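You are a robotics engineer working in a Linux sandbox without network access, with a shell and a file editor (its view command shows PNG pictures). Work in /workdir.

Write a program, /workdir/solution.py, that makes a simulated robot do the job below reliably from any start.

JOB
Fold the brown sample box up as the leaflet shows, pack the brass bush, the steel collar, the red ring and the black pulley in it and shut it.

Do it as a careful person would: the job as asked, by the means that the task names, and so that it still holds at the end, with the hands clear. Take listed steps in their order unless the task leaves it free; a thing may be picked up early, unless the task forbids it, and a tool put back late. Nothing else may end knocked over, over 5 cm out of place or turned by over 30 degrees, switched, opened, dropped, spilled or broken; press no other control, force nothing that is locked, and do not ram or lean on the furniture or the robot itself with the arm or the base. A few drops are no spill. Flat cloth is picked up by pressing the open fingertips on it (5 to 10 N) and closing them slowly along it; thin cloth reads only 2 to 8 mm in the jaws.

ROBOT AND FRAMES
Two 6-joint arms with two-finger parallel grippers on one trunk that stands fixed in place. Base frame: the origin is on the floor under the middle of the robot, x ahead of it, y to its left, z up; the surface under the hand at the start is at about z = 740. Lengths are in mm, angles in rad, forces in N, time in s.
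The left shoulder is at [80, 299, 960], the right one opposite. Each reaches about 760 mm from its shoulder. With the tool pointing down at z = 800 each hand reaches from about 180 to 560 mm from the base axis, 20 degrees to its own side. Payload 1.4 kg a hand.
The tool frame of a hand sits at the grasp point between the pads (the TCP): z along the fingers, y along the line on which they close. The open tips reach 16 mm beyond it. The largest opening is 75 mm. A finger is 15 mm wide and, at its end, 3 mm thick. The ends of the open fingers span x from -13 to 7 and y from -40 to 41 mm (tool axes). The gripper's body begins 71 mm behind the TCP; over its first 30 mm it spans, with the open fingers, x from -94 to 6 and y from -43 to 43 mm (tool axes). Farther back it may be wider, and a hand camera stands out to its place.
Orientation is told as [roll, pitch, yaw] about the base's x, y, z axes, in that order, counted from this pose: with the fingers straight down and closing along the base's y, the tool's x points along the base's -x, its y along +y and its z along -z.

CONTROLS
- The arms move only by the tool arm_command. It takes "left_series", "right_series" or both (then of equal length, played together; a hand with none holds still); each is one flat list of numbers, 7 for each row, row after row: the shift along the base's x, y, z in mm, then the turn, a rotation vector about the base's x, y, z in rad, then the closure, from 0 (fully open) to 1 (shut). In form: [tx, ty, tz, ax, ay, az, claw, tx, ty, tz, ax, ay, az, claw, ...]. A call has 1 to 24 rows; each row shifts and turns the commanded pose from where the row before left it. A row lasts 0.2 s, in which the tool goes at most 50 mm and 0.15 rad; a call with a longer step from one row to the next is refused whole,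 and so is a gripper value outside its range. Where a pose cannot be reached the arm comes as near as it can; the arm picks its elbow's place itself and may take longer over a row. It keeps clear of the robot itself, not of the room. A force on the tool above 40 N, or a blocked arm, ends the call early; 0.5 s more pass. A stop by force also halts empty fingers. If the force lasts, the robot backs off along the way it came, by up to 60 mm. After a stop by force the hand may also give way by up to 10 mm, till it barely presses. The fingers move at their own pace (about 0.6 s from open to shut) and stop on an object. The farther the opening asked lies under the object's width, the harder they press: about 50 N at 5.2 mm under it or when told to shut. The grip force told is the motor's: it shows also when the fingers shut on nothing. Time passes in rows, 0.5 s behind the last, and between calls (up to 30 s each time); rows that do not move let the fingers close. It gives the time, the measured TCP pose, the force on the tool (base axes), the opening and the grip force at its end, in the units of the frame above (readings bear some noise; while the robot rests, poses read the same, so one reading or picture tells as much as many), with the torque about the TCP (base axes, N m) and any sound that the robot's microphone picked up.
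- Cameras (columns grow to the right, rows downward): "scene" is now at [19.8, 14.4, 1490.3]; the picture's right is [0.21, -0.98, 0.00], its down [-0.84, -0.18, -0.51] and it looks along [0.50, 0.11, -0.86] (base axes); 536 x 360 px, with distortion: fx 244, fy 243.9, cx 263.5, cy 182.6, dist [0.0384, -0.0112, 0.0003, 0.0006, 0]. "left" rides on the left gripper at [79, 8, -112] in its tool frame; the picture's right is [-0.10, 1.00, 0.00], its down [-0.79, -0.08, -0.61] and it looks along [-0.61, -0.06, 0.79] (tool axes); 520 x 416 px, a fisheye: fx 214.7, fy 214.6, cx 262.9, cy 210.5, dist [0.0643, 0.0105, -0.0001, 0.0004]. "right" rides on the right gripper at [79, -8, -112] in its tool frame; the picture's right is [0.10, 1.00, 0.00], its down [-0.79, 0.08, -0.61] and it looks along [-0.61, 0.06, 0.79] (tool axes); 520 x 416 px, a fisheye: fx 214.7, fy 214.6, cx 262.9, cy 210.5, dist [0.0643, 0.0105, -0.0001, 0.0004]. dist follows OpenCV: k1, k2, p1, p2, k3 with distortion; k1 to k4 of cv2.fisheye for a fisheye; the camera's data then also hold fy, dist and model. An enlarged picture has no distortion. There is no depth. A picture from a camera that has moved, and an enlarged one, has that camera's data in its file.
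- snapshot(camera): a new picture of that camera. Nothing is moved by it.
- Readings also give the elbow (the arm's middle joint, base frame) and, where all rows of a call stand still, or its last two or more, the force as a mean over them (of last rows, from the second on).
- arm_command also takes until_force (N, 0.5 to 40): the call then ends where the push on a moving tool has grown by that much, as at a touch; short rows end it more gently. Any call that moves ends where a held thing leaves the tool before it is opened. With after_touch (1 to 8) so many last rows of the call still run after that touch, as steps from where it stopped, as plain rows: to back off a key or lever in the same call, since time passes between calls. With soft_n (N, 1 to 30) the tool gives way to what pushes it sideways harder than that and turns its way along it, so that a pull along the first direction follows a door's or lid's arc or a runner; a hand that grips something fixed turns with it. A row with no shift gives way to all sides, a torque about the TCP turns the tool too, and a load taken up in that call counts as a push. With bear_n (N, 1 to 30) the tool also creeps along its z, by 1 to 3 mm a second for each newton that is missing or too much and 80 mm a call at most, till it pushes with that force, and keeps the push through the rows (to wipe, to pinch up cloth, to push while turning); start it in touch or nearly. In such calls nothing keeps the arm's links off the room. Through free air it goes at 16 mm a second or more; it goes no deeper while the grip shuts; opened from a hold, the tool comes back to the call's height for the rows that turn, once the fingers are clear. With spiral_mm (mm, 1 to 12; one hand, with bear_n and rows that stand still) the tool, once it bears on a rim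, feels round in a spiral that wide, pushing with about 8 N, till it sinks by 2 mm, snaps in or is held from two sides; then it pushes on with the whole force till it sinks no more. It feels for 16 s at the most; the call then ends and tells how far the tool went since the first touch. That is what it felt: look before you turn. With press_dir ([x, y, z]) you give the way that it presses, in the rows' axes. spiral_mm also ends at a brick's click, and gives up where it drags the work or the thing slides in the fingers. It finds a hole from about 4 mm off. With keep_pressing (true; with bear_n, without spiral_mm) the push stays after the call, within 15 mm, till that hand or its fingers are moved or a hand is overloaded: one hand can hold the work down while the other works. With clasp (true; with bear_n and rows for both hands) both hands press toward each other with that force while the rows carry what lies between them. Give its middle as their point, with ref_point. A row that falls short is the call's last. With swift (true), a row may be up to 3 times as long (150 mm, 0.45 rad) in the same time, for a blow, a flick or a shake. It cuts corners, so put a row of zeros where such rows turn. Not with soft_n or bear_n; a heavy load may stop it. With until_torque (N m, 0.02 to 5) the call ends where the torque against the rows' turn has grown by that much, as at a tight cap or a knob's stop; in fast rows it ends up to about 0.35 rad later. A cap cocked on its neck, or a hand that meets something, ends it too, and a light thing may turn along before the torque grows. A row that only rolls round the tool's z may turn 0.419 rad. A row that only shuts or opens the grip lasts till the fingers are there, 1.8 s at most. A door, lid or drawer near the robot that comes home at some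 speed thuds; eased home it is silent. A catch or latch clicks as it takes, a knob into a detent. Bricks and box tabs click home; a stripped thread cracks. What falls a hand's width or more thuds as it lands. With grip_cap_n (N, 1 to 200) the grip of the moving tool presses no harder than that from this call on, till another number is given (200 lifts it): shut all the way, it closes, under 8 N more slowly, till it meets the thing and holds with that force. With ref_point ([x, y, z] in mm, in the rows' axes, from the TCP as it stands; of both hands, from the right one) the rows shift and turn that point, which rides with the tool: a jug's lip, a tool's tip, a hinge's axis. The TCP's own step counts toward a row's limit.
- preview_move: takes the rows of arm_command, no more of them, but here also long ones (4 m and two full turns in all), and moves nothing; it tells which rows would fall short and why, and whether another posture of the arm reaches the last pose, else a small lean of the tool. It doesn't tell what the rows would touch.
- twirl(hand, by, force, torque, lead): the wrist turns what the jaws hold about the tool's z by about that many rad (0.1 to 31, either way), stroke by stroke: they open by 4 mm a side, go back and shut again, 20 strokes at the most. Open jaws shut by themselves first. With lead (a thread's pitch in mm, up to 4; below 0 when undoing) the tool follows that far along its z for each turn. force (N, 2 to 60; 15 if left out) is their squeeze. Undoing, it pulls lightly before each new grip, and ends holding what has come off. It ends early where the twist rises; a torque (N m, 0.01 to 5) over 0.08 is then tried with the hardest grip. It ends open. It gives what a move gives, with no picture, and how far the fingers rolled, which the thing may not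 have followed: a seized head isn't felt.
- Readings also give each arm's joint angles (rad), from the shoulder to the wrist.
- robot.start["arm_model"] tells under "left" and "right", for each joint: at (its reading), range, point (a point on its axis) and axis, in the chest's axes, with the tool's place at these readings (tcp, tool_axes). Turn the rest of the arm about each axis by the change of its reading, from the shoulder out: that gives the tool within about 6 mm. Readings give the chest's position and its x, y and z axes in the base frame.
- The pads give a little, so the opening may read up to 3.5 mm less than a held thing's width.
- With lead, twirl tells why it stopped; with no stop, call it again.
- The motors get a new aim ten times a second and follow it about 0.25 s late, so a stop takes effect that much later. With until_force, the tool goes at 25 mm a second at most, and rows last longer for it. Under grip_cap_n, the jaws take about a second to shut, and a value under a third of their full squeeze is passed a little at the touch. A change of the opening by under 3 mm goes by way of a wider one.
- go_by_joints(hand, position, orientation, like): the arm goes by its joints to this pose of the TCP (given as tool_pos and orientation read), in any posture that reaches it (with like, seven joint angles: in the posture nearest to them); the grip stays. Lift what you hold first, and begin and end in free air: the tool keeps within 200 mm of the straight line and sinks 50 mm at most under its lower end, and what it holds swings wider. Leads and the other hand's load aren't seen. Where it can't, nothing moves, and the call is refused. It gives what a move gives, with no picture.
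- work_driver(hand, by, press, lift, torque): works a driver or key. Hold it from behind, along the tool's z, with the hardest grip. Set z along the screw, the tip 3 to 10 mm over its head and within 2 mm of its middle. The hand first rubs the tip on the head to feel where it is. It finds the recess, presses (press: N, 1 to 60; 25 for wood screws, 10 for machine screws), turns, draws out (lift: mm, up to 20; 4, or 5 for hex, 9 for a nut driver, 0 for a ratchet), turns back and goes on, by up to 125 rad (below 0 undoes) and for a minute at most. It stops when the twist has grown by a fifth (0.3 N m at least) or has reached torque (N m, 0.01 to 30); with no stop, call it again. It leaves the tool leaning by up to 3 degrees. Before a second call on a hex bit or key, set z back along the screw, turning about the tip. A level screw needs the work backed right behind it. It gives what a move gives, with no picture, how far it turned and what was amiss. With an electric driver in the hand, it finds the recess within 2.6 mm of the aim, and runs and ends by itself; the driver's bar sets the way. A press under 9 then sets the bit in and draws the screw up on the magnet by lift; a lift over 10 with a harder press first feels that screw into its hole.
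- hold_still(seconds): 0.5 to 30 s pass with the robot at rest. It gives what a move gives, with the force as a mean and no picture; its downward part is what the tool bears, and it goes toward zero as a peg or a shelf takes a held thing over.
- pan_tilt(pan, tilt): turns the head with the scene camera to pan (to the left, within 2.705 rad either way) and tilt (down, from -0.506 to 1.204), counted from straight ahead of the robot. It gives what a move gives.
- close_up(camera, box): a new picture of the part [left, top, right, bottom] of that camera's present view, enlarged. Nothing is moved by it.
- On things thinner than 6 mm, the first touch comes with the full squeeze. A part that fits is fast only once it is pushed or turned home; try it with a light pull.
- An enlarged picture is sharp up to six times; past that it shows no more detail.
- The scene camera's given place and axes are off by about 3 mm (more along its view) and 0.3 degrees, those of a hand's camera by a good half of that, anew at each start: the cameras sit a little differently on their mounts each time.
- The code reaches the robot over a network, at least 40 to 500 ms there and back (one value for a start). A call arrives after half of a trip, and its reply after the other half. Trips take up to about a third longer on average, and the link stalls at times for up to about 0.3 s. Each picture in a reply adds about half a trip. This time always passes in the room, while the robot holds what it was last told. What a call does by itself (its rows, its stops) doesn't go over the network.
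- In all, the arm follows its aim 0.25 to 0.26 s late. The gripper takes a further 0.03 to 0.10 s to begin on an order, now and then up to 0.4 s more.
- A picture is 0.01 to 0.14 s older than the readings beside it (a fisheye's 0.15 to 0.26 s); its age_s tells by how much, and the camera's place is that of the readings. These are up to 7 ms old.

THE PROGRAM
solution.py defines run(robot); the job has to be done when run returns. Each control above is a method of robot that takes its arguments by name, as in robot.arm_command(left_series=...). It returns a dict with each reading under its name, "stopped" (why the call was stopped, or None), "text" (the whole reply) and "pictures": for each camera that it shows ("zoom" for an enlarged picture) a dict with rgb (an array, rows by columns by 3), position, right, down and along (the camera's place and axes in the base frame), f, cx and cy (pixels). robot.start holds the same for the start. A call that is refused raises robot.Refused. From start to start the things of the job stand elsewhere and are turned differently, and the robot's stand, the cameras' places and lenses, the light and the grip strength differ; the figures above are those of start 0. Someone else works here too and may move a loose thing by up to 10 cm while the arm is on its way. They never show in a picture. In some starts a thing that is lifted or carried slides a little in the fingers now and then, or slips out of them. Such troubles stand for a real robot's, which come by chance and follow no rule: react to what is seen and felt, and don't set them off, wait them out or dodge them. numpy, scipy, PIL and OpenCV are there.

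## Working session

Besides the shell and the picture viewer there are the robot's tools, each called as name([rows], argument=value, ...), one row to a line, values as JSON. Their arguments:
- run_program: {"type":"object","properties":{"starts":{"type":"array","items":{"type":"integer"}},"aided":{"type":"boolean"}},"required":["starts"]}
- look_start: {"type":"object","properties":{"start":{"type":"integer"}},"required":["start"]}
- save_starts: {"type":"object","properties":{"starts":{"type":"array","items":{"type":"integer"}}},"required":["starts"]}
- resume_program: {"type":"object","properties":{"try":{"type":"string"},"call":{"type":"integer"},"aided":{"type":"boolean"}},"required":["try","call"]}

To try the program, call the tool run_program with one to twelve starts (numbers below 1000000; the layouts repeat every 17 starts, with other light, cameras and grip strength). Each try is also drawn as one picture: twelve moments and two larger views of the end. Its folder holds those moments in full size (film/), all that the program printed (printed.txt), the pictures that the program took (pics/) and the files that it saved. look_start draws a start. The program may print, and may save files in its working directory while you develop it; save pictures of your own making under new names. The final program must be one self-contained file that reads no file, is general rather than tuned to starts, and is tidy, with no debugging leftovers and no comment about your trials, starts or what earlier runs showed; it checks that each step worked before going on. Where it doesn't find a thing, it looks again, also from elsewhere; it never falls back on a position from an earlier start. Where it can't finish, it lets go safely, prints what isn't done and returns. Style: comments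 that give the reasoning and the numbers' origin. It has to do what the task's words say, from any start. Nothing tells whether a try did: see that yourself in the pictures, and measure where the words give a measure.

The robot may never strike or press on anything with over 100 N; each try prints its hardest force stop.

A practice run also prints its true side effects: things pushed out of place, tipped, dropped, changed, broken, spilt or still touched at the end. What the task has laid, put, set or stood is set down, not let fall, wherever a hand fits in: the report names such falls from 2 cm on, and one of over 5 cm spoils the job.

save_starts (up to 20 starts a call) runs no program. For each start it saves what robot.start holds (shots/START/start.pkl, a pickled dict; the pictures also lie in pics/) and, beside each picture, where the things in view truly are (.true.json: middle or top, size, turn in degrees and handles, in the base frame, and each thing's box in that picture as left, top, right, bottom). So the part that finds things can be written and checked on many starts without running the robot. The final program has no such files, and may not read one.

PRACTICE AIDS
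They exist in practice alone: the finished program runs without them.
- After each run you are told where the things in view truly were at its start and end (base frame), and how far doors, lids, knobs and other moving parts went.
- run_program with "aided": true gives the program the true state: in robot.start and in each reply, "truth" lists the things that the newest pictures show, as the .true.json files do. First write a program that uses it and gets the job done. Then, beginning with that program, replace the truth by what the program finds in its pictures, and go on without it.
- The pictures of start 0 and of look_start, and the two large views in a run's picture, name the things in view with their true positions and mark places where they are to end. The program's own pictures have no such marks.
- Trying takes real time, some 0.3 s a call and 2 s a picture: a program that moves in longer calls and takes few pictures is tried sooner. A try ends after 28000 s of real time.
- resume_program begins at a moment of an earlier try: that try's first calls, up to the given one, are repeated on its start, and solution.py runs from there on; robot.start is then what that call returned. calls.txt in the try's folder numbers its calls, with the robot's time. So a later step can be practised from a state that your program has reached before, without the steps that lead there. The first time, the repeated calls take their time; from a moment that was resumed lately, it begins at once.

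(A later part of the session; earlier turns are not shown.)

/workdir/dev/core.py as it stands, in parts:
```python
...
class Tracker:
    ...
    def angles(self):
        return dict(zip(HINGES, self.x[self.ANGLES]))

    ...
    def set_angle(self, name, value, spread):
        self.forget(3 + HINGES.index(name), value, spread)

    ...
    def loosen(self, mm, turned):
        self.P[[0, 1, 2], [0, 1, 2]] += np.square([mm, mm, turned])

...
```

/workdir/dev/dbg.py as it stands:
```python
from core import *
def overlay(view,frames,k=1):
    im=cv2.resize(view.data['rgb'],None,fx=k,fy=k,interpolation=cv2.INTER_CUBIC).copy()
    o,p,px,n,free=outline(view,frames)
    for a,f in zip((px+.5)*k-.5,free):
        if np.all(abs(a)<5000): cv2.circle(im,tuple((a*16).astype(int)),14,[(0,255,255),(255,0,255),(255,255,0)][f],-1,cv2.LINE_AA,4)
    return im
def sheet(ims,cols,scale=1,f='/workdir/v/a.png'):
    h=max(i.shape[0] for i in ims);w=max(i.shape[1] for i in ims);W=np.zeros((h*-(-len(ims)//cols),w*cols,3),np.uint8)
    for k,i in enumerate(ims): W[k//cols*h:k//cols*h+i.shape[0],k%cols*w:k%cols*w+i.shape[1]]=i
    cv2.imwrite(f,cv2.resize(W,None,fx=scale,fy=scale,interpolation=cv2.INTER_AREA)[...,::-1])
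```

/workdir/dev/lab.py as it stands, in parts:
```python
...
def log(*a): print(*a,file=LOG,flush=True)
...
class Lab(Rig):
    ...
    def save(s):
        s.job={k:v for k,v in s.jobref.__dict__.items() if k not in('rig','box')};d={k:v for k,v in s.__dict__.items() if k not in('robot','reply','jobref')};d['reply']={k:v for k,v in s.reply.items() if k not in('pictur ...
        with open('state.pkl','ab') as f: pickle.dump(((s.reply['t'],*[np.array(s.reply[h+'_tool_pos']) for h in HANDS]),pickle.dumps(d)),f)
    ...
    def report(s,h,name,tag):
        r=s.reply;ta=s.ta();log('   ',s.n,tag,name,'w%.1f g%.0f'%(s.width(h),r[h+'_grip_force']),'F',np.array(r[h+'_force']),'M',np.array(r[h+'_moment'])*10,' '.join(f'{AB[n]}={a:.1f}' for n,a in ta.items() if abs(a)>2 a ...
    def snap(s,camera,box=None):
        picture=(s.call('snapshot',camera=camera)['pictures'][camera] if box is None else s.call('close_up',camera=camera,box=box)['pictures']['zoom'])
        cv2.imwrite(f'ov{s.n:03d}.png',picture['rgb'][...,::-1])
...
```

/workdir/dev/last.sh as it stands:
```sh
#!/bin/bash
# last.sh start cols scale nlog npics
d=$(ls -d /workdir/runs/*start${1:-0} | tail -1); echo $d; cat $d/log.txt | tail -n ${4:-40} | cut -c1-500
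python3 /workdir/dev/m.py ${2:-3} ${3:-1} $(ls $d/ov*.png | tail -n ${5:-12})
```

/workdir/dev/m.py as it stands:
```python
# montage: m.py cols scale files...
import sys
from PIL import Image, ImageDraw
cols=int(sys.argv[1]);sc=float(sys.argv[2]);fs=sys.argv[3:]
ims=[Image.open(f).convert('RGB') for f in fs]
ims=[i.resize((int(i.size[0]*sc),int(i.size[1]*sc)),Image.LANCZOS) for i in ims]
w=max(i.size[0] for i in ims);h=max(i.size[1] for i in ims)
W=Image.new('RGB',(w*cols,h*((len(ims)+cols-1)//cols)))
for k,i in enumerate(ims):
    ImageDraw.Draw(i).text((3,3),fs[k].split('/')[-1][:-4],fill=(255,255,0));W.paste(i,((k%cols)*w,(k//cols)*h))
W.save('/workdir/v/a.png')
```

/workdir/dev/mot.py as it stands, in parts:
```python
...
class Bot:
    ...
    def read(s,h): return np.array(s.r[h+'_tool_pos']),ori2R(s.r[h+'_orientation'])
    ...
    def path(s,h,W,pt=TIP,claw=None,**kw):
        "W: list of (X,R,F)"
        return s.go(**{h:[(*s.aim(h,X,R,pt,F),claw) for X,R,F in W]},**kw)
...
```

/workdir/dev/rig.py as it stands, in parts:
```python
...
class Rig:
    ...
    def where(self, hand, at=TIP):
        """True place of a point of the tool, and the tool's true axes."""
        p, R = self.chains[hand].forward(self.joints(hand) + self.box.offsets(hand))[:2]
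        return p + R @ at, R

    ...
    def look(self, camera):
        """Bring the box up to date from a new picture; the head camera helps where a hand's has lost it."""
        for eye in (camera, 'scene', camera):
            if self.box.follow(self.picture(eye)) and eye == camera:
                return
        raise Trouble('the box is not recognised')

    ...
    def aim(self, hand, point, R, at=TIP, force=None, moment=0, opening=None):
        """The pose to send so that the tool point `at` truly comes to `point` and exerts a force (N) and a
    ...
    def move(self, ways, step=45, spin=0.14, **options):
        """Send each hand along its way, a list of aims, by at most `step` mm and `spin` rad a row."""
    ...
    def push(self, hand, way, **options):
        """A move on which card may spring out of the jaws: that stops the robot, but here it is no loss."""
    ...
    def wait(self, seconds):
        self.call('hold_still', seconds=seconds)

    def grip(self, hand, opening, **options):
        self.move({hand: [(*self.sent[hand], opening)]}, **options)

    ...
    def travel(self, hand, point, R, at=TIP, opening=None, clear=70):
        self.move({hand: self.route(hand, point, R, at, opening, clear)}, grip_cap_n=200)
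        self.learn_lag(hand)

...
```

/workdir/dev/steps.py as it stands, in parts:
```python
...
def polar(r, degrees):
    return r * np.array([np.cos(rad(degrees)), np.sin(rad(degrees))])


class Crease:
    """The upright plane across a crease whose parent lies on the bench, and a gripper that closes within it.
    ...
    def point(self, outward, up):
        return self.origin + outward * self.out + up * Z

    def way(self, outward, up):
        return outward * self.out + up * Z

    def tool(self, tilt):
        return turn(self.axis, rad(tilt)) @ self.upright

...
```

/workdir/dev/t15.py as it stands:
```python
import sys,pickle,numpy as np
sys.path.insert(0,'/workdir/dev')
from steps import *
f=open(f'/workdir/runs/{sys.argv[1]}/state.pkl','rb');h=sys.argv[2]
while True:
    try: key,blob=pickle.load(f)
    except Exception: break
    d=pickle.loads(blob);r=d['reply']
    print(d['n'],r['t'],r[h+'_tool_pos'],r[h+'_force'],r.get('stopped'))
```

```bash
cd /workdir
for r in 043 044; do grep -E "front w" runs/${r}_start11/log.txt | head -15| sed -E 's/ M \[[^]]*\]//' | cut -c1-170; done; grep -E "front w" runs/038*/log.txt | sed -E 's/ M \[[^]]*\]//' | cut -c1-170 | head -24
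```

```text
    197 72 [0. 0.] [ 0.  1. -0.] front w72.2 g1 F [-1.3 -1.9 -0.4] s-=75.3 fe-=79.8 fr=60.4 to=10.5 in=64.0 s+=76.3 fe+=79.7
    198 72 [-1.  1.] [ 0.  3. -0.] front w72.2 g1 F [-0.4 -2.7  1. ] s-=74.4 fe-=84.5 fr=74.6 to=10.5 in=64.0 s+=76.3 fe+=84.6
    199 50 [-4.  5.] [ 0.  2. -0.] front w50.2 g0 F [-1.8 -1.2  1.1] s-=74.6 fe-=87.2 fr=82.1 to=11.0 in=67.6 s+=76.3 fe+=87.1
    200 49 [-0.  2.] [ 0.  1. -1.] front w49.7 g2 F [-0.5 -0.6  0.5] s-=74.8 fe-=89.9 fr=81.4 to=11.3 in=73.7 s+=76.3 fe+=89.6
    201 42 [-2.  4.] [ 0.  0. -6.] front w42.1 g2 F [-0.1 -0.2  7. ] s-=77.4 fe-=106.3 fr=93.0 to=10.7 in=74.8 s+=76.3 fe+=105.9
    202 40 [-2.  6.] [-0. -1. -7.] front w40.3 g2 F [-1.1  1.4  6.4] s-=78.9 fe-=107.0 fr=93.1 to=12.1 in=77.7 s+=76.3 fe+=106.6
    203 39 [-1.  7.] [-0. -1. -9.] front w39.4 g3 F [-0.6  0.8  9.3] s-=79.5 fe-=106.9 fr=92.9 to=12.4 in=79.2 s+=76.3 fe+=106.5
    204 38 [-1.  7.] [ -0.  -2. -12.] front w39.2 g2 F [-1.2  1.1 13.1] s-=80.1 fe-=107.2 fr=93.0 to=13.1 in=79.8 s+=76.3 fe+=106.8
    205 38 [-1.  7.] [ -0.  -2. -15.] front w38.5 g4 F [-1.1  1.  14.5] s-=81.0 fe-=106.8 fr=92.5 to=13.9 in=81.6 s+=76.3 fe+=106.4
    206 37 [-1.  7.] [ -0.  -2. -18.] front w38.3 g3 F [-0.5  1.3 17.1] s-=81.7 fe-=106.5 fr=92.3 to=14.0 in=83.5 s+=76.3 fe+=106.1
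    207 37 [-0.  7.] [ -0.  -2. -21.] front w37.4 g7 F [ 0.3  1.4 21.5] s-=82.9 fe-=105.7 fr=91.9 to=14.0 in=86.9 s+=76.3 fe+=105.3
    208 36 [-0.  7.] [ -0.  -2. -22.] front w37.1 g5 F [-0.5  1.  21.7] s-=83.7 fe-=104.9 fr=91.7 to=14.0 in=89.4 s+=76.3 fe+=104.6
    209 35 [  8. -26.] [ -0.  -2. -22.] front w35.3 g2 F [0.5 2.3 3.3] s-=86.0 fe-=89.5 fr=89.6 to=30.3 in=118.7 s+=86.2 fe+=89.5
    212 14 [-3. -7.] [ 0.  1. -4.] front w13.5 g6 F [ 1.7  0.3 -1.5] s-=87.5 fe-=89.9 fr=90.5 to=49.6 in=123.6 s+=86.2 fe+=89.9
    213 5 [-3. -5.] [ 0.  1. -3.] front w8.5 g41 F [-0.7 -0.5 -0.9] s-=87.7 fe-=90.0 fr=90.6 to=56.4 in=122.8 s+=86.2 fe+=90.0
    197 72 [1. 1.] [ 0.  1. -0.] front w72.0 g0 F [-1.2 -1.6  1. ] s-=75.3 fe-=79.8 fr=60.3 to=10.5 in=64.0 s+=76.3 fe+=79.7
    198 72 [-0.  1.] [ 0.  3. -0.] front w72.2 g1 F [ 0.6 -3.7  0.4] s-=74.4 fe-=84.3 fr=73.8 to=10.5 in=64.0 s+=76.3 fe+=84.3
    199 50 [-1.  4.] [ 0.  2. -0.] front w50.2 g0 F [-0.9 -1.2  1. ] s-=74.3 fe-=84.6 fr=75.0 to=11.7 in=76.0 s+=76.3 fe+=84.7
    200 44 [1. 2.] [ 0.  0. -1.] front w44.3 g0 F [ 0.7 -1.2  2.1] s-=74.4 fe-=86.6 fr=76.4 to=11.7 in=76.3 s+=76.3 fe+=85.7
    201 39 [2. 6.] [-0. -2. -4.] front w39.4 g2 F [-0.9 -0.5  6.1] s-=74.8 fe-=93.8 fr=81.6 to=11.2 in=76.8 s+=76.3 fe+=92.8
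    202 39 [-0.  5.] [-0. -1. -7.] front w39.6 g2 F [0.1 0.7 8.4] s-=75.4 fe-=97.5 fr=84.0 to=11.8 in=76.8 s+=76.3 fe+=96.5
    203 38 [-1.  5.] [ -0.  -1. -10.] front w38.9 g5 F [-0.2  1.2 11.5] s-=76.4 fe-=100.6 fr=86.0 to=12.1 in=77.9 s+=76.3 fe+=99.6
    204 37 [-2.  4.] [ -0.  -2. -13.] front w38.9 g4 F [-0.4  1.3 10.3] s-=78.3 fe-=103.9 fr=88.1 to=12.1 in=81.0 s+=76.3 fe+=102.7
    205 36 [-4.  4.] [ -0.  -2. -14.] front w37.4 g9 F [-2.   2.5 13.2] s-=80.8 fe-=108.2 fr=91.4 to=11.2 in=84.5 s+=76.3 fe+=106.9
    206 34 [-4.  6.] [ -0.  -4. -16.] front w36.4 g12 F [-1.6  2.6 15.4] s-=82.0 fe-=109.4 fr=92.4 to=10.2 in=87.1 s+=76.3 fe+=108.1
    207 34 [-3.  6.] [ -0.  -5. -19.] front w35.8 g9 F [-0.7  2.8 17.5] s-=82.9 fe-=109.2 fr=92.1 to=11.3 in=87.9 s+=76.3 fe+=107.9
    208 33 [-3.  6.] [ -0.  -5. -22.] front w35.6 g8 F [-1.2  2.8 21.5] s-=83.7 fe-=108.9 fr=91.9 to=12.2 in=88.9 s+=76.3 fe+=107.5
    209 33 [ 14. -25.] [ -0.  -5. -24.] front w32.9 g2 F [0.8 5.  7.4] s-=89.0 fe-=89.9 fr=90.5 to=34.7 in=129.4 s+=76.3 fe+=89.9
    210 17 [ 2. -7.] [ 0.  0. -6.] front w17.6 g4 F [-0.7  0.2  0.1] s-=89.1 fe-=89.9 fr=90.4 to=38.9 in=126.8 s+=76.3 fe+=89.9
    212 13 [ 4. -8.] [ 0.  0. -8.] front w12.2 g8 F [-1.5 -1.9  0.4] s-=89.2 fe-=90.0 fr=90.6 to=51.5 in=123.2 s+=76.3 fe+=90.0
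    253 (50, 130)[-0.  0.] front w62.5 g0 F [-1.2  0.   1. ] fe+=77.9 s+=69.3 to=7.6 fr=49.4 in=74.8 fe-=78.3 s-=70.1
    255 (57, 152)[ 1. -1.] front w62.5 g0 F [-0.7  0.6  2. ] fe+=77.9 s+=69.3 to=9.2 fr=55.1 in=87.0 fe-=78.3 s-=70.1
    257 (62, 178)[-1.  7.] front w48.6 g1 F [0.1 1.1 7.1] fe+=100.0 s+=69.5 to=10.0 fr=65.9 in=89.1 fe-=99.2 s-=70.1
    259 (66, 193)[ 1. 12.] front w36.3 g4 F [-2.3  3.  14.8] fe+=103.3 s+=70.2 to=9.7 fr=68.4 in=89.3 fe-=102.5 s-=70.1
    261 (72, 207)[ 1. 16.] front w30.1 g5 F [ 1.3  3.7 14.6] fe+=115.6 s+=72.9 to=8.5 fr=77.8 in=89.0 fe-=114.7 s-=70.1
    263 (78, 222)[-2. 20.] front w27.3 g5 F [-2.1  3.5 18.5] fe+=126.9 s+=77.2 to=7.8 fr=85.8 in=88.5 fe-=125.9 s-=70.1
    265 (84, 240)[-6. 25.] front w21.6 g6 F [-1.8  5.2 16.8] fe+=138.3 s+=83.4 to=8.4 fr=93.9 in=86.2 fe-=137.1 s-=70.1
    267 (88, 258)[-8. 31.] front w18.7 g18 F [-1.3  4.6 20. ] fe+=138.1 s+=83.3 to=7.4 fr=93.9 in=87.2 fe-=136.9 s-=70.1
    269 (90, 270)[-6. 36.] front w10.1 g19 F [-1.9  3.6 22.8] fe+=137.8 s+=82.7 to=9.1 fr=94.2 in=84.8 fe-=136.4 s-=70.1
    271 (90, 270)[-4. 36.] front w0.0 g38 F [-2.4  3.3 26.8] fe+=128.2 s+=82.7 to=12.1 fr=94.7 in=78.9 fe-=128.4 s-=80.3
```

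```bash
cd /workdir
cat > solution.py <<'E'
import sys
sys.path.insert(0,'/workdir/dev')
from lab import *
from steps import *
@guarded
def run(g,j):
    h=j.lead;rig=g;hand=h
    how=dict(camera=-X,along=0,pitch=20)
    c=Crease(g,'front',**how)
    p=(g.where(h,c.tip(0))[0]-c.origin)@np.c_[c.out,Z];r=np.hypot(*(p-[54,2]));log(p,r)
    def at(front,bend,force=(0,0),moment=0,r=r):
        place=polar(48.5,front)+polar(6,front+bend-20)+polar(r,front+bend)
        force=np.array(force,float)
        lever=polar(r,front+bend);m=moment-(lever[0]*force[1]-lever[1]*force[0])
        return c.point(*place),c.tool(front+bend-90),c.tip(0),c.way(*force),m*c.axis
    def go(pose,tag,**k):
        g.push(h,[g.aim(h,*pose)],step=8,spin=.1,**k)
        g.report(h,'front',tag+' %s'%((g.where(h,pose[2])[0]-pose[0])@np.c_[c.out,Z]).round())
    go(at(4,45,(-12,-3),200),'load')
    for b in (60,75,90,110,125): go(at(4,b,(-12,-3),220),'b%d'%b)
    g.wait(3)
    go(at(0,100,(-3,-1),100),'back');go(at(0,80),'back')
    for f in (20,40,60,76): go(at(f,80-0.3*f,polar(6,f+90),-50),'f%d'%f)
    g.wait(2)
    go(at(60,65,polar(2,150)),'down');go(at(44,68),'down')
    g.grip(h,45)
    g.move({h:[g.aim(h,*at(44,68,r=75)[:3])]},step=20)
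    j.box.set_angle('front',42,10);j.box.set_angle('top',55,10);j.box.set_angle('inner',15,6);j.box.loosen(5,.03)
    g.look(h);log('== front',g.n)
    c=Crease(g,'front',camera=-X)
    f0,t0,i0=(j.box.angles[n] for n in('front','top','inner'))
    def tip(f,hd):
        return polar(48.5,f)+polar(6,hd-i0)+polar(32,hd)+polar(1.5,hd-90)
    def pose(place,force=(0,0),tilt=-30,w=62): return c.point(*place),c.tool(tilt),c.tip(-w/2),c.way(*force),0,w
    g.travel(h,*pose(tip(f0-12,f0-12+t0+i0))[:3],62,clear=130);g.look(h)
    c=Crease(g,'front',camera=-X)
    def go(place,force,tag):
        q=pose(place,force);g.push(h,[g.aim(h,*q)],step=6)
        g.report(h,'front',tag+' %s'%((g.where(h,q[2])[0]-c.origin)@np.c_[c.out,Z]).round())
    go(tip(f0,f0+t0+i0+8),(-1,-1),'touch');go(tip(60,142),(-2,-3),'a');go(tip(74,160),(-2,-4),'b');log(g.n)
    for k in range(2):
        go((-35,55),(-2,-5),'in')
        for F in (10,15): go((-35,52),(0,-F),'load')
        for v in (-28,-21,-14): go((v,48),(2,-15),'out')
        go((-14,48),(0,-6),'ease');go((-24,48),(-2,-6),'in')
    go((-35,48),(-2,-6),'in')
    g.snap(h)
E
```

```text
(no output)
```

resume_program(try="050_start11", call=190, aided=true)

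```text
start 11: the program ran to its end; ended at 464 s after 42 calls; force stops 0; side effects: sample box lid is still touched; picture: runs/051_start11/film.png
truly, at the start (base frame, mm): brown sample box middle [439.0, -64.0, 741.0], turned 21.0 degrees; brass bush middle [475.0, 361.0, 750.0], turned -2.0 degrees; brown sample box inside top [438.0, -62.0, 743.0], turned 21.0 degrees; steel collar middle [533.0, -351.0, 748.0], turned -146.0 degrees; red ring middle [325.0, -337.0, 749.0], turned 52.0 degrees; black pulley middle [552.0, 215.0, 749.0], turned -129.0 degrees; brown sample box left side middle [331.0, -105.0, 741.0], turned to 0.0 degrees (shut 90.0, open 0.0); brown sample box left front ear middle [367.0, -201.0, 741.0], turned to -0.0 degrees (shut 90.0, open 0.0); brown sample box left back ear middle [296.0, -11.0, 741.0], turned to 0.0 degrees (shut 90.0, open 0.0); brown sample box front wall middle [474.0, -158.0, 741.0], turned to -0.0 degrees (shut 90.0, open 0.0); brown sample box wall top middle [484.0, -184.0, 741.0], turned to -0.0 degrees (shut 90.0, open 0.0); brown sample box inner wall middle [493.0, -209.0, 741.0], turned to 0.0 degrees (shut 90.0, open 0.0); brown sample box back wall middle [404.0, 30.0, 741.0], turned to -0.0 degrees (shut 90.0, open 0.0); brown sample box left lid wing middle [270.0, 86.0, 741.0], turned to 0.0 degrees (shut 90.0, open 0.0); brown sample box lid flap middle [338.0, 205.0, 741.0], turned to 0.0 degrees (shut 90.0, open 0.0); brown sample box right side middle [547.0, -23.0, 741.0], turned to 0.0 degrees (shut 90.0, open 0.0)
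truly, at the end (base frame, mm): brown sample box middle [399.0, -102.0, 742.0], turned -2.0 degrees; brass bush middle [475.0, 361.0, 750.0], turned -2.0 degrees; brown sample box inside top [399.0, -100.0, 743.0], turned -2.0 degrees; steel collar middle [533.0, -351.0, 748.0], turned -146.0 degrees; red ring middle [325.0, -337.0, 749.0], turned 52.0 degrees; black pulley middle [552.0, 215.0, 749.0], turned -129.0 degrees; brown sample box inner wall middle [394.0, -225.0, 772.0], turned to 10.2 degrees (shut 90.0, open 0.0); brown sample box wall top middle [394.0, -227.0, 745.0], turned to 85.0 degrees (shut 90.0, open 0.0); brown sample box front wall middle [395.0, -202.0, 742.0], turned to 0.2 degrees (shut 90.0, open 0.0); brown sample box lid flap middle [411.0, 185.0, 742.0], turned to 0.3 degrees (shut 90.0, open 0.0); brown sample box lid middle [407.0, 94.0, 741.0], turned to 0.0 degrees (shut 90.0, open 0.0); brown sample box right front ear middle [465.0, -184.0, 771.0], turned to 77.3 degrees (shut 90.0, open 0.0); brown sample box left front ear middle [327.0, -178.0, 772.0], turned to 78.4 degrees (shut 90.0, open 0.0); brown sample box left lid wing middle [302.0, 102.0, 742.0], turned to 0.4 degrees (shut 90.0, open 0.0); brown sample box right lid wing middle [513.0, 93.0, 742.0], turned to 0.2 degrees (shut 90.0, open 0.0); brown sample box right side middle [496.0, -106.0, 765.0], turned to 77.7 degrees (shut 90.0, open 0.0)
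truly, parts that move: brown sample box left side turns from 90 (shut) to 0 (open) degrees: 0 at the start, 0 to 79.1 on the way, 76.6 at the end; brown sample box left front ear turns from 90 (shut) to 0 (open) degrees: -0 at the start, -0 to 96.4 on the way, 78.4 at the end; brown sample box left back ear turns from 90 (shut) to 0 (open) degrees: 0 at the start, 0 to 76.8 on the way, 76.8 at the end; brown sample box front wall turns from 90 (shut) to 0 (open) degrees: -0 at the start, -0.1 to 13.4 on the way, 0.2 at the end; brown sample box wall top turns from 90 (shut) to 0 (open) degrees: -0 at the start, -0.1 to 144.5 on the way, 85 at the end; brown sample box inner wall turns from 90 (shut) to 0 (open) degrees: 0 at the start, 0 to 25.3 on the way, 10.2 at the end; brown sample box back wall turns from 90 (shut) to 0 (open) degrees: -0 at the start, -1.2 to 4.9 on the way, -0 at the end; brown sample box left lid wing turns from 90 (shut) to 0 (open) degrees: 0 at the start, 0 to 0.4 on the way, 0.4 at the end
```

```bash
cd /workdir; dev/last.sh 11 3 0.8 70 6 | sed -E 's/ M \[[^]]*\]//; s/ be[-+]=[^ ]*//g' | cut -c1-200
```

```text
/workdir/runs/051_start11
resumed 0.6 /workdir/runs/050_start11/state.pkl call 190
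[72.7 23.3] 28.390262668792943
    191 load [-7.  2.] front w2.2 g55 F [ 0.7 -9.5  1.4] s-=79.0 fe-=78.2 fr=4.5 to=26.0 in=17.4 s+=80.2 fe+=77.1
    192 b60 [-8.  1.] front w2.2 g55 F [ 0.3 -9.9  2.1] s-=79.0 fe-=78.2 fr=3.8 to=36.1 in=22.9 s+=80.2 fe+=77.1
    193 b75 [-9. -1.] front w2.2 g55 F [-2.7 -9.4  2.4] s-=79.0 fe-=78.2 to=53.3 in=23.0 s+=80.2 fe+=77.1
    194 b90 [-10.  -1.] front w2.2 g55 F [  0.4 -10.7   2.9] s-=79.0 fe-=78.2 to=70.8 in=20.7 s+=80.2 fe+=77.1
    195 b110 [-11.  -3.] front w2.2 g55 F [ -2.6 -10.4   2.2] s-=79.0 fe-=78.2 to=95.5 in=17.8 s+=80.2 fe+=77.1
    196 b125 [-11.  -4.] front w2.2 g55 F [ -4.7 -11.5   4.6] s-=79.0 fe-=78.2 to=111.1 in=17.2 s+=80.2 fe+=77.1
    198 back [-7.  1.] front w2.0 g55 F [-2.1 -0.5  4.3] s-=79.0 fe-=78.2 to=86.2 in=13.8 s+=80.2 fe+=77.1
    199 back [-6.  2.] front w2.0 g56 F [-1.6  0.4  1.1] s-=79.0 fe-=78.2 to=66.9 in=12.3 s+=80.2 fe+=77.1
    200 f20 [-6.  3.] front w2.0 g55 F [-1.9 -2.6 -0.3] s-=79.0 fe-=78.2 fr=2.7 to=73.9 in=12.3 s+=80.2 fe+=77.1
    201 f40 [-2.  6.] front w2.0 g55 F [-0.5 -4.3 -0.1] s-=79.0 fe-=78.2 fr=5.0 to=82.7 in=12.3 s+=80.2 fe+=77.1
    202 f60 [6. 8.] front w2.2 g55 F [-1.1 -5.9  0.9] s-=79.0 fe-=78.2 fr=8.5 to=92.4 in=12.3 s+=80.2 fe+=77.1
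    203 f76 [14. 14.] front w2.2 g55 F [-3.9 -9.2  2.5] s-=79.0 fe-=78.2 fr=13.4 to=98.7 in=12.3 s+=80.1 fe+=77.1
    205 down [7. 5.] front w2.2 g55 F [ 0.2 -1.1  0.2] s-=79.0 fe-=78.2 fr=8.6 to=97.5 in=12.3 s+=80.1 fe+=77.1
    206 down [ 3. -1.] front w2.0 g56 F [ 3.2  1.3 -0.6] s-=79.0 fe-=78.2 fr=5.6 to=89.1 in=12.3 s+=80.1 fe+=77.1
  look right 0.99 168 d1 #209 t424 box 398,-103,357 (true 399,-102,358 z2 tilt0) to=54(64) in=21(11) s+=81(80) fe+=78(77) s-=79(79) fe-=78(78)
== front 209
  look right 0.94 183 d0 #211 t428 box 398,-103,357 (true 399,-102,358 z2 tilt0) fr=3(-0) to=39(70) in=36(13) s+=81(80) fe+=78(77) s-=79(79) fe-=78(78)
    212 touch [57. 32.] front w61.7 g0 F [ 1.  -2.4 11.5] s-=79.0 fe-=78.1 to=71.7 in=11.5 s+=80.1 fe+=77.0
    213 a [16. 30.] front w62.1 g0 F [ 1.  -4.4  1.7] s-=79.0 fe-=88.5 fr=5.6 to=127.7 in=17.5 s+=80.1 fe+=88.5
    214 b [-3. 27.] front w62.3 g0 F [ 0.3 -3.2  2.9] s-=79.0 fe-=94.7 fr=3.7 to=139.1 in=18.2 s+=80.0 fe+=94.8
214
    215 in [-5. 24.] front w62.3 g1 F [ 0.3 -8.4 12.5] s-=78.7 fe-=95.9 fr=3.0 to=141.8 in=18.2 s+=80.0 fe+=96.0
    216 load [-4. 22.] front w62.1 g0 F [ 0.  -4.4 14.8] s-=78.7 fe-=96.1 to=143.2 in=18.2 s+=80.0 fe+=96.1
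    217 load [-3. 20.] front w61.9 g0 F [ 1.  -1.8 21.3] s-=78.7 fe-=96.4 to=144.5 in=18.2 s+=80.0 fe+=96.4
    218 out [ 0. 20.] front w61.7 g0 F [ 0.9 -0.2 24.2] s-=78.4 fe-=95.9 to=144.4 in=18.2 s+=79.7 fe+=95.9
    219 out [ 1. 21.] front w61.6 g0 F [-0.4  1.6 21. ] s-=77.4 fe-=95.1 to=143.3 in=18.2 s+=78.7 fe+=95.2
    220 out [ 2. 23.] front w61.4 g0 F [ 0.   3.5 19.8] s-=77.4 fe-=93.1 to=140.5 in=18.1 s+=77.8 fe+=93.1
    221 ease [-1. 27.] front w62.1 g0 F [ 0.3 -0.2  9.2] s-=77.4 fe-=78.4 to=85.0 in=10.2 s+=77.7 fe+=77.3
    222 in [-3. 26.] front w62.3 g0 F [-0.6 -5.9 15.3] s-=77.4 fe-=78.4 to=85.0 in=10.2 s+=77.7 fe+=77.3
    223 in [-5. 24.] front w62.5 g1 F [ 0.9 -6.7 11.3] s-=77.4 fe-=78.4 to=85.0 in=10.2 s+=77.7 fe+=77.3
    224 load [-4. 22.] front w62.1 g0 F [ 0.4 -2.7 15.4] s-=76.6 fe-=78.4 to=85.0 in=10.2 s+=77.7 fe+=77.3
    225 load [-3. 20.] front w61.7 g0 F [-0.4 -2.3 21. ] s-=76.6 fe-=78.4 to=85.0 in=10.2 s+=77.7 fe+=77.3
    226 out [-0. 20.] front w61.6 g0 F [ 1.4  1.9 20.7] s-=76.6 fe-=78.4 to=85.0 in=10.2 s+=77.7 fe+=77.3
    227 out [ 1. 21.] front w61.6 g0 F [ 0.   3.4 19.7] s-=76.6 fe-=78.4 to=85.0 in=10.2 s+=77.7 fe+=77.3
    228 out [ 2. 22.] front w61.4 g0 F [ 0.5  4.3 19.6] s-=76.6 fe-=78.4 to=85.0 in=10.2 s+=77.7 fe+=77.3
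    229 ease [-1. 27.] front w61.9 g0 F [-0.6 -0.4 11.6] s-=76.6 fe-=78.4 to=85.0 in=10.2 s+=77.7 fe+=77.3
    230 in [-3. 26.] front w62.3 g0 F [ 2.  -4.2 13.5] s-=76.6 fe-=78.4 to=85.0 in=10.2 s+=77.7 fe+=77.3
    231 in [-5. 24.] front w62.5 g0 F [ 0.  -6.5 17.3] s-=76.6 fe-=78.4 to=85.0 in=10.2 s+=77.7 fe+=77.3
END #232 t464 box 398,-103,357 (true 399,-102,358 z2 tilt0) fr=3(0) to=39(85) in=36(10) s+=81(78) fe+=78(77) s-=79(77) fe-=78(78)
```

```bash
cd /workdir; ls runs/051_start11/film; python3 - <<'E'
from PIL import Image
import glob
fs=sorted(glob.glob('/workdir/runs/051_start11/film/*'))[:8]
ims=[Image.open(f) for f in fs];print(ims[0].size)
W=Image.new('RGB',(4*330,2*260))
for k,i in enumerate(ims):
    w,h=i.size
    W.paste(i.crop((int(w*.33),int(h*.33),int(w*.77),int(h*.8))).resize((330,260),Image.LANCZOS),((k%4)*330,(k//4)*260))
W.save('/workdir/v/a.png')
E
python3 dev/t15.py 051_start11 left | sed -n 8,18p | cut -c1-100
```

```text
00_313s.png
01_330s.png
02_330s.png
03_348s.png
04_368s.png
05_389s.png
06_389s.png
07_410s.png
08_434s.png
09_457s.png
10_457s.png
11_464s.png
(640, 400)
197 401.2 [407.6, 143.8, 754.8] [-0.2, 1.5, 18.2] None
198 404.5 [407.6, 143.7, 754.8] [0.2, 1.8, 15.8] None
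199 406.4 [407.6, 143.7, 754.8] [-0.4, 1.6, 16.6] None
200 408.6 [407.6, 143.6, 754.9] [-0.1, 1.0, 17.3] None
201 410.4 [407.6, 143.6, 754.9] [-0.3, 0.4, 16.9] None
202 412.2 [407.6, 143.7, 754.8] [0.4, -0.2, 16.4] None
203 413.8 [407.6, 143.7, 754.8] [-0.6, 0.2, 16.8] None
204 416.7 [407.6, 143.7, 754.8] [-0.8, 2.0, 17.1] None
205 418.7 [407.6, 143.7, 754.8] [-1.0, 2.1, 17.6] None
206 420.5 [407.6, 143.6, 754.8] [-0.1, 2.3, 17.3] None
207 421.9 [407.6, 143.7, 754.9] [0.6, 2.5, 17.5] None
```

View /workdir/v/a.png

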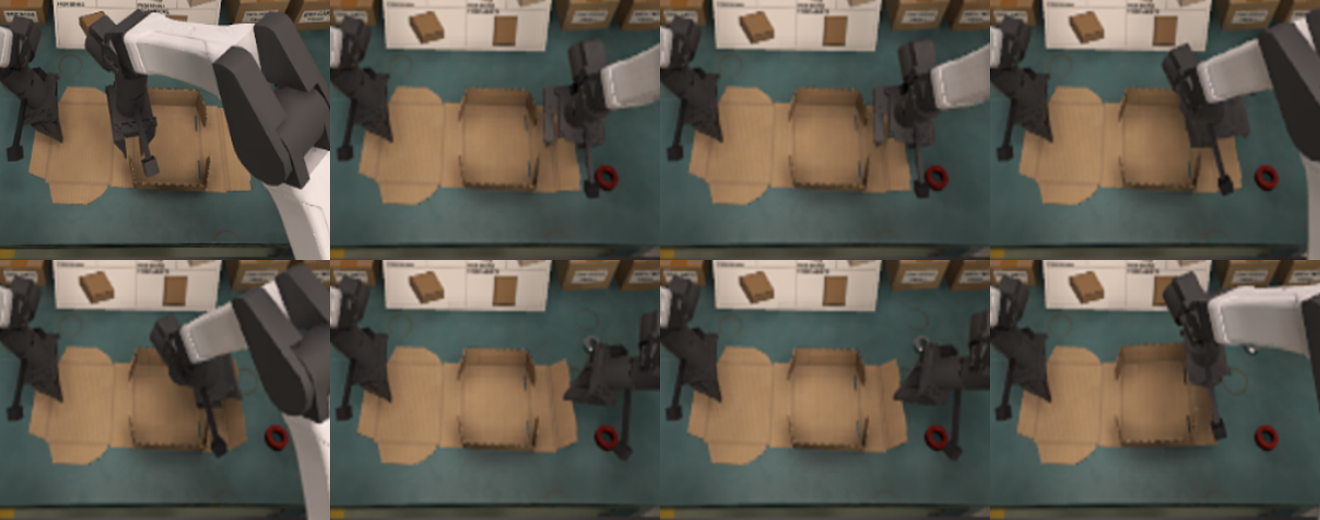

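```bash
cd /workdir
python3 - <<'E'
s=open('/workdir/solution.py').read()
a=s.index("    p=(g.where");b=s.index("    def at(")
s=s[:a]+"    r=28\n"+s[b:]
a=s.index("    go(at(4,45");b=s.index("    g.grip(h,45)")
s=s[:a]+"""    g.wait(2)
    go(at(55,40,polar(2,150)),'down');go(at(28,45,polar(11,212),200),'load')
    for b in (60,75,90,110): go(at(28,b,polar(11,212),220),'b%d'%b)
    g.wait(3)
    go(at(34,85,polar(4,215),100),'back');go(at(40,62),'back')
"""+s[b:]
s=s.replace("at(44,68,r=75)","at(40,62,r=75)").replace("set_angle('top',55,10);j.box.set_angle('inner',15,6)","set_angle('top',48,10);j.box.set_angle('inner',12,2)")
open('/workdir/solution.py','w').write(s)
E
```

```text
(no output)
```

resume_program(try="050_start11", call=191, aided=true)

```text
start 11: the program ran to its end; ended at 455 s after 36 calls; force stops 0; side effects: sample box inner is still touched; sample box lid is still touched; picture: runs/052_start11/film.png
truly, at the start (base frame, mm): brown sample box middle [439.0, -64.0, 741.0], turned 21.0 degrees; brass bush middle [475.0, 361.0, 750.0], turned -2.0 degrees; brown sample box inside top [438.0, -62.0, 743.0], turned 21.0 degrees; steel collar middle [533.0, -351.0, 748.0], turned -146.0 degrees; red ring middle [325.0, -337.0, 749.0], turned 52.0 degrees; black pulley middle [552.0, 215.0, 749.0], turned -129.0 degrees; brown sample box left side middle [331.0, -105.0, 741.0], turned to 0.0 degrees (shut 90.0, open 0.0); brown sample box left front ear middle [367.0, -201.0, 741.0], turned to -0.0 degrees (shut 90.0, open 0.0); brown sample box left back ear middle [296.0, -11.0, 741.0], turned to 0.0 degrees (shut 90.0, open 0.0); brown sample box front wall middle [474.0, -158.0, 741.0], turned to -0.0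 degrees (shut 90.0, open 0.0); brown sample box wall top middle [484.0, -184.0, 741.0], turned to -0.0 degrees (shut 90.0, open 0.0); brown sample box inner wall middle [493.0, -209.0, 741.0], turned to 0.0 degrees (shut 90.0, open 0.0); brown sample box back wall middle [404.0, 30.0, 741.0], turned to -0.0 degrees (shut 90.0, open 0.0); brown sample box left lid wing middle [270.0, 86.0, 741.0], turned to 0.0 degrees (shut 90.0, open 0.0); brown sample box lid flap middle [338.0, 205.0, 741.0], turned to 0.0 degrees (shut 90.0, open 0.0); brown sample box right side middle [547.0, -23.0, 741.0], turned to 0.0 degrees (shut 90.0, open 0.0)
truly, at the end (base frame, mm): brown sample box middle [399.0, -106.0, 742.0], turned -2.0 degrees; brass bush middle [475.0, 361.0, 750.0], turned -2.0 degrees; brown sample box inside top [399.0, -104.0, 743.0], turned -2.0 degrees; steel collar middle [533.0, -351.0, 748.0], turned -146.0 degrees; red ring middle [325.0, -337.0, 749.0], turned 52.0 degrees; black pulley middle [552.0, 215.0, 749.0], turned -129.0 degrees; brown sample box front wall middle [396.0, -184.0, 766.0], turned to 86.5 degrees (shut 90.0, open 0.0); brown sample box wall top middle [396.0, -182.0, 790.0], turned to 82.8 degrees (shut 90.0, open 0.0); brown sample box inner wall middle [397.0, -157.0, 780.0], turned to 36.6 degrees (shut 90.0, open 0.0); brown sample box lid flap middle [411.0, 181.0, 742.0], turned to 0.3 degrees (shut 90.0, open 0.0); brown sample box lid middle [407.0, 90.0, 741.0], turned to 0.0 degrees (shut 90.0, open 0.0); brown sample box left front ear middle [334.0, -177.0, 766.0], turned to 89.3 degrees (shut 90.0, open 0.0); brown sample box right front ear middle [459.0, -182.0, 766.0], turned to 89.3 degrees (shut 90.0, open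 0.0); brown sample box left lid wing middle [302.0, 97.0, 742.0], turned to 0.4 degrees (shut 90.0, open 0.0); brown sample box left side middle [307.0, -102.0, 766.0], turned to 88.2 degrees (shut 90.0, open 0.0); brown sample box right lid wing middle [512.0, 89.0, 742.0], turned to 0.2 degrees (shut 90.0, open 0.0)
truly, parts that move: brown sample box left side turns from 90 (shut) to 0 (open) degrees: 0 at the start, 0 to 92 on the way, 88.2 at the end; brown sample box left front ear turns from 90 (shut) to 0 (open) degrees: -0 at the start, -0 to 122.5 on the way, 89.3 at the end; brown sample box left back ear turns from 90 (shut) to 0 (open) degrees: 0 at the start, 0 to 0 on the way, 0 at the end; brown sample box front wall turns from 90 (shut) to 0 (open) degrees: -0 at the start, -0 to 93.5 on the way, 86.5 at the end; brown sample box wall top turns from 90 (shut) to 0 (open) degrees: -0 at the start, -0 to 97.8 on the way, 82.8 at the end; brown sample box inner wall turns from 90 (shut) to 0 (open) degrees: 0 at the start, 0 to 54 on the way, 36.6 at the end; brown sample box back wall turns from 90 (shut) to 0 (open) degrees: -0 at the start, -0.3 to -0 on the way, -0 at the end; brown sample box left lid wing turns from 90 (shut) to 0 (open) degrees: 0 at the start, 0 to 0.4 on the way, 0.4 at the end
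```

```bash
cd /workdir; dev/last.sh 11 3 0.8 70 6 | sed -E 's/ M \[[^]]*\]//; s/ be[-+]=[^ ]*//g' | cut -c1-200
```

```text
/workdir/runs/052_start11
resumed 0.77 /workdir/runs/050_start11/state.pkl call 191
    193 down [-6.  3.] front w2.0 g55 F [-2.4 -1.   0.7] s-=75.9 fe-=79.9 fr=59.7 to=20.4 in=14.9 s+=76.3 fe+=80.1
    194 load [-8.  6.] front w2.2 g55 F [ 0.  -7.6  6.3] s-=75.9 fe-=78.4 fr=34.6 to=22.7 in=15.2 s+=76.3 fe+=77.3
    195 b60 [-8.  4.] front w2.2 g56 F [-0.6 -8.7  9. ] s-=75.9 fe-=78.4 fr=32.6 to=32.6 in=22.2 s+=76.3 fe+=77.3
    196 b75 [-9.  4.] front w2.2 g55 F [-3.4 -7.4  8.5] s-=75.9 fe-=78.4 fr=32.9 to=46.8 in=23.0 s+=76.3 fe+=77.3
    197 b90 [-9.  2.] front w2.2 g55 F [-0.9 -5.4  7.8] s-=75.9 fe-=78.4 fr=30.6 to=66.3 in=21.5 s+=76.3 fe+=77.3
    198 b110 [-8.  0.] front w2.2 g55 F [-3.9 -8.2  7.5] s-=75.9 fe-=78.4 fr=29.4 to=90.8 in=18.6 s+=76.3 fe+=77.3
    200 back [-5. -1.] front w2.2 g55 F [ 0.  -1.9  2.4] s-=75.9 fe-=78.4 fr=32.1 to=74.5 in=14.0 s+=76.3 fe+=77.3
    201 back [-1. -1.] front w2.0 g56 F [-0.7  0.3 -0.8] s-=75.9 fe-=78.4 fr=36.1 to=55.1 in=11.9 s+=76.3 fe+=77.3
  look right 0.97 216 d0 #204 t416 box 394,-106,357 (true 400,-105,358 z2 tilt0) fr=36(36) to=53(52) in=11(11) s+=81(76) fe+=78(77) s-=79(76) fe-=78(78)
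== front 204
  look right 1.00 160 d0 #206 t420 box 394,-106,357 (true 400,-105,358 z2 tilt0) fr=36(36) to=53(52) in=11(11) s+=81(76) fe+=78(77) s-=79(76) fe-=78(78)
    207 touch [32. 61.] front w62.3 g0 F [ 3.  -1.2 -0.1] s-=75.9 fe-=78.4 fr=41.7 to=52.7 in=11.1 s+=76.3 fe+=77.3
    208 a [-1. 62.] front w62.3 g0 F [ 1.  -1.3  1.1] s-=75.9 fe-=82.7 fr=65.0 to=69.2 in=12.7 s+=76.3 fe+=82.7
    209 b [-17.  60.] front w62.3 g0 F [-0.2 -1.7  1.8] s-=76.3 fe-=103.7 fr=80.9 to=67.4 in=12.7 s+=76.3 fe+=103.6
209
    210 in [-30.  55.] front w62.3 g0 F [-0.6 -3.   6.3] s-=81.7 fe-=121.9 fr=93.5 to=66.6 in=12.8 s+=76.3 fe+=121.8
    211 load [-28.  53.] front w62.6 g2 F [-0.5 -1.6 10.8] s-=81.9 fe-=122.1 fr=93.4 to=66.8 in=13.2 s+=76.3 fe+=122.0
    212 load [-28.  51.] front w62.8 g3 F [-0.4 -2.1 14.2] s-=82.3 fe-=122.3 fr=93.4 to=67.2 in=13.6 s+=76.3 fe+=122.2
    213 out [-25.  50.] front w63.2 g5 F [-0.8  1.4 16.4] s-=82.7 fe-=122.5 fr=93.1 to=67.8 in=14.0 s+=76.3 fe+=122.4
    214 out [-18.  45.] front w63.2 g4 F [ 0.4  2.4 14.3] s-=91.7 fe-=112.0 fr=84.9 to=86.3 in=17.1 s+=76.3 fe+=109.7
    215 out [-14.  45.] front w63.0 g4 F [-0.1  2.  13.1] s-=92.0 fe-=106.0 fr=80.2 to=90.2 in=17.4 s+=76.3 fe+=98.3
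    216 ease [-14.  47.] front w62.6 g2 F [1.4 1.5 5.3] s-=90.7 fe-=89.1 fr=79.0 to=89.3 in=19.9 s+=76.3 fe+=89.1
    217 in [-23.  46.] front w62.3 g0 F [-0.8 -0.8  4.9] s-=90.0 fe-=94.4 fr=86.0 to=88.5 in=18.0 s+=76.3 fe+=94.0
    218 in [-32.  47.] front w62.3 g0 F [-2.  -0.9  1.4] s-=88.7 fe-=94.0 fr=90.6 to=84.1 in=16.3 s+=76.3 fe+=92.3
    219 load [-25.  38.] front w62.5 g1 F [1.  0.8 6.3] s-=89.9 fe-=90.9 fr=88.3 to=96.3 in=21.2 s+=76.3 fe+=89.5
    220 load [-23.  32.] front w62.6 g2 F [-1.1  0.   7.7] s-=90.1 fe-=90.2 fr=88.4 to=97.8 in=32.8 s+=76.3 fe+=89.5
    221 out [-16.  26.] front w62.8 g3 F [0.9 3.2 6.2] s-=90.1 fe-=89.5 fr=88.5 to=97.8 in=52.7 s+=76.3 fe+=89.5
    222 out [-15.  26.] front w62.6 g2 F [0.6 6.  5.9] s-=90.1 fe-=89.5 fr=88.5 to=97.6 in=53.7 s+=76.3 fe+=89.5
    223 out [-14.  27.] front w62.5 g1 F [0.8 8.4 4.5] s-=90.1 fe-=89.5 fr=88.5 to=97.2 in=54.0 s+=76.3 fe+=89.5
    224 ease [-18.  36.] front w62.6 g1 F [-0.6  3.5  1. ] s-=89.7 fe-=89.5 fr=87.6 to=92.0 in=42.5 s+=76.3 fe+=89.5
    225 in [-23.  38.] front w62.3 g1 F [1.1 0.2 2.5] s-=89.3 fe-=89.4 fr=86.8 to=88.2 in=39.3 s+=76.3 fe+=89.4
    226 in [-34.  38.] front w62.3 g0 F [-0.5 -1.6  1.7] s-=88.2 fe-=89.3 fr=86.5 to=82.9 in=36.6 s+=76.3 fe+=89.3
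END #227 t454 box 394,-106,357 (true 399,-106,358 z2 tilt0) fr=36(86) to=53(83) in=11(37) s+=81(76) fe+=78(89) s-=79(88) fe-=78(89)
```

```bash
cd /workdir
cat > solution.py <<'E'
import sys
sys.path.insert(0,'/workdir/dev')
from lab import *
from steps import *
@guarded
def run(g,j):
    h=j.lead
    c=Crease(g,'front',camera=-X)
    def stage(dip, down=0, inward=0, slack=2):
        tip = np.array([-5, 49.5]) + polar(32, 180 + dip) + polar(1.5, 90 + dip)
        line = np.array([2 + slack, min(30, tip[1])]) - tip
        w, tilt = np.hypot(*line), deg(np.arctan2(line[1], line[0]))
        return c.point(*tip), c.tool(tilt), c.tip(-w / 2), -down * Z - inward * c.out, 0, w
    for d,dn,sl in ((35,4,14),(45,4,6),(55,4,2),(63,4,1),(70,4,0),(77,4,0),(84,3,0),(90,3,0)):
        s=stage(d,dn,0,sl);g.push(h,[g.aim(h,*s)],step=6,spin=.08);g.report(h,'front','%d w%.0f %s'%(d,s[5],((g.where(h,s[2])[0]-c.origin)@np.c_[c.out,Z]).round()))
    g.push(h,[(*g.sent[h],0)]);g.wait(1);g.report(h,'front','shut');log(g.reply['text'])
    g.snap(h)
    for w in (14,30):
        g.push(h,[(*g.sent[h],w)]);g.report(h,'front','open')
    p,R=g.where(h)
    g.push(h,[g.aim(h,p+80*Z,R)],step=15);g.report(h,'front','up')
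    g.snap(h);g.snap('scene',[260,130,380,220])
E
```

```text
(no output)
```

resume_program(try="052_start11", call=219, aided=true)

```text
start 11: the program ran to its end; ended at 477 s after 20 calls; force stops 0; side effects: sample box lid is still touched; picture: runs/053_start11/film.png
truly, at the start (base frame, mm): brown sample box middle [439.0, -64.0, 741.0], turned 21.0 degrees; brass bush middle [475.0, 361.0, 750.0], turned -2.0 degrees; brown sample box inside top [438.0, -62.0, 743.0], turned 21.0 degrees; steel collar middle [533.0, -351.0, 748.0], turned -146.0 degrees; red ring middle [325.0, -337.0, 749.0], turned 52.0 degrees; black pulley middle [552.0, 215.0, 749.0], turned -129.0 degrees; brown sample box left side middle [331.0, -105.0, 741.0], turned to 0.0 degrees (shut 90.0, open 0.0); brown sample box left front ear middle [367.0, -201.0, 741.0], turned to -0.0 degrees (shut 90.0, open 0.0); brown sample box left back ear middle [296.0, -11.0, 741.0], turned to 0.0 degrees (shut 90.0, open 0.0); brown sample box front wall middle [474.0, -158.0, 741.0], turned to -0.0 degrees (shut 90.0, open 0.0); brown sample box wall top middle [484.0, -184.0, 741.0], turned to -0.0 degrees (shut 90.0, open 0.0); brown sample box inner wall middle [493.0, -209.0, 741.0], turned to 0.0 degrees (shut 90.0, open 0.0); brown sample box back wall middle [404.0, 30.0, 741.0], turned to -0.0 degrees (shut 90.0, open 0.0); brown sample box left lid wing middle [270.0, 86.0, 741.0], turned to 0.0 degrees (shut 90.0, open 0.0); brown sample box lid flap middle [338.0, 205.0, 741.0], turned to 0.0 degrees (shut 90.0, open 0.0); brown sample box right side middle [547.0, -23.0, 741.0], turned to 0.0 degrees (shut 90.0, open 0.0)
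truly, at the end (base frame, mm): brown sample box middle [400.0, -104.0, 742.0], turned -2.0 degrees; brass bush middle [475.0, 361.0, 750.0], turned -2.0 degrees; brown sample box inside top [400.0, -102.0, 743.0], turned -2.0 degrees; steel collar middle [533.0, -351.0, 748.0], turned -146.0 degrees; red ring middle [325.0, -337.0, 749.0], turned 52.0 degrees; black pulley middle [552.0, 215.0, 749.0], turned -129.0 degrees; brown sample box lid flap middle [412.0, 183.0, 742.0], turned to 0.3 degrees (shut 90.0, open 0.0); brown sample box lid middle [408.0, 92.0, 741.0], turned to 0.7 degrees (shut 90.0, open 0.0); brown sample box wall top middle [397.0, -177.0, 791.0], turned to 69.8 degrees (shut 90.0, open 0.0); brown sample box inner wall middle [397.0, -173.0, 768.0], turned to 108.3 degrees (shut 90.0, open 0.0); brown sample box front wall middle [397.0, -181.0, 766.0], turned to 89.8 degrees (shut 90.0, open 0.0); brown sample box left front ear middle [334.0, -175.0, 766.0], turned to 89.6 degrees (shut 90.0, open 0.0); brown sample box right front ear middle [460.0, -180.0, 766.0], turned to 89.6 degrees (shut 90.0, open 0.0); brown sample box left lid wing middle [303.0, 99.0, 742.0], turned to 0.4 degrees (shut 90.0, open 0.0); brown sample box right lid wing middle [513.0, 91.0, 742.0], turned to 0.2 degrees (shut 90.0, open 0.0); brown sample box left side middle [308.0, -100.0, 766.0], turned to 88.3 degrees (shut 90.0, open 0.0)
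truly, parts that move: brown sample box left side turns from 90 (shut) to 0 (open) degrees: 0 at the start, 0 to 92 on the way, 88.3 at the end; brown sample box left front ear turns from 90 (shut) to 0 (open) degrees: -0 at the start, -0 to 122.5 on the way, 89.6 at the end; brown sample box left back ear turns from 90 (shut) to 0 (open) degrees: 0 at the start, 0 to 0 on the way, 0 at the end; brown sample box front wall turns from 90 (shut) to 0 (open) degrees: -0 at the start, -0 to 93.5 on the way, 89.8 at the end; brown sample box wall top turns from 90 (shut) to 0 (open) degrees: -0 at the start, -0 to 97.5 on the way, 69.8 at the end; brown sample box inner wall turns from 90 (shut) to 0 (open) degrees: 0 at the start, 0 to 108.9 on the way, 108.3 at the end; brown sample box back wall turns from 90 (shut) to 0 (open) degrees: -0 at the start, -0.3 to -0 on the way, -0 at the end; brown sample box left lid wing turns from 90 (shut) to 0 (open) degrees: 0 at the start, 0 to 0.4 on the way, 0.4 at the end
```

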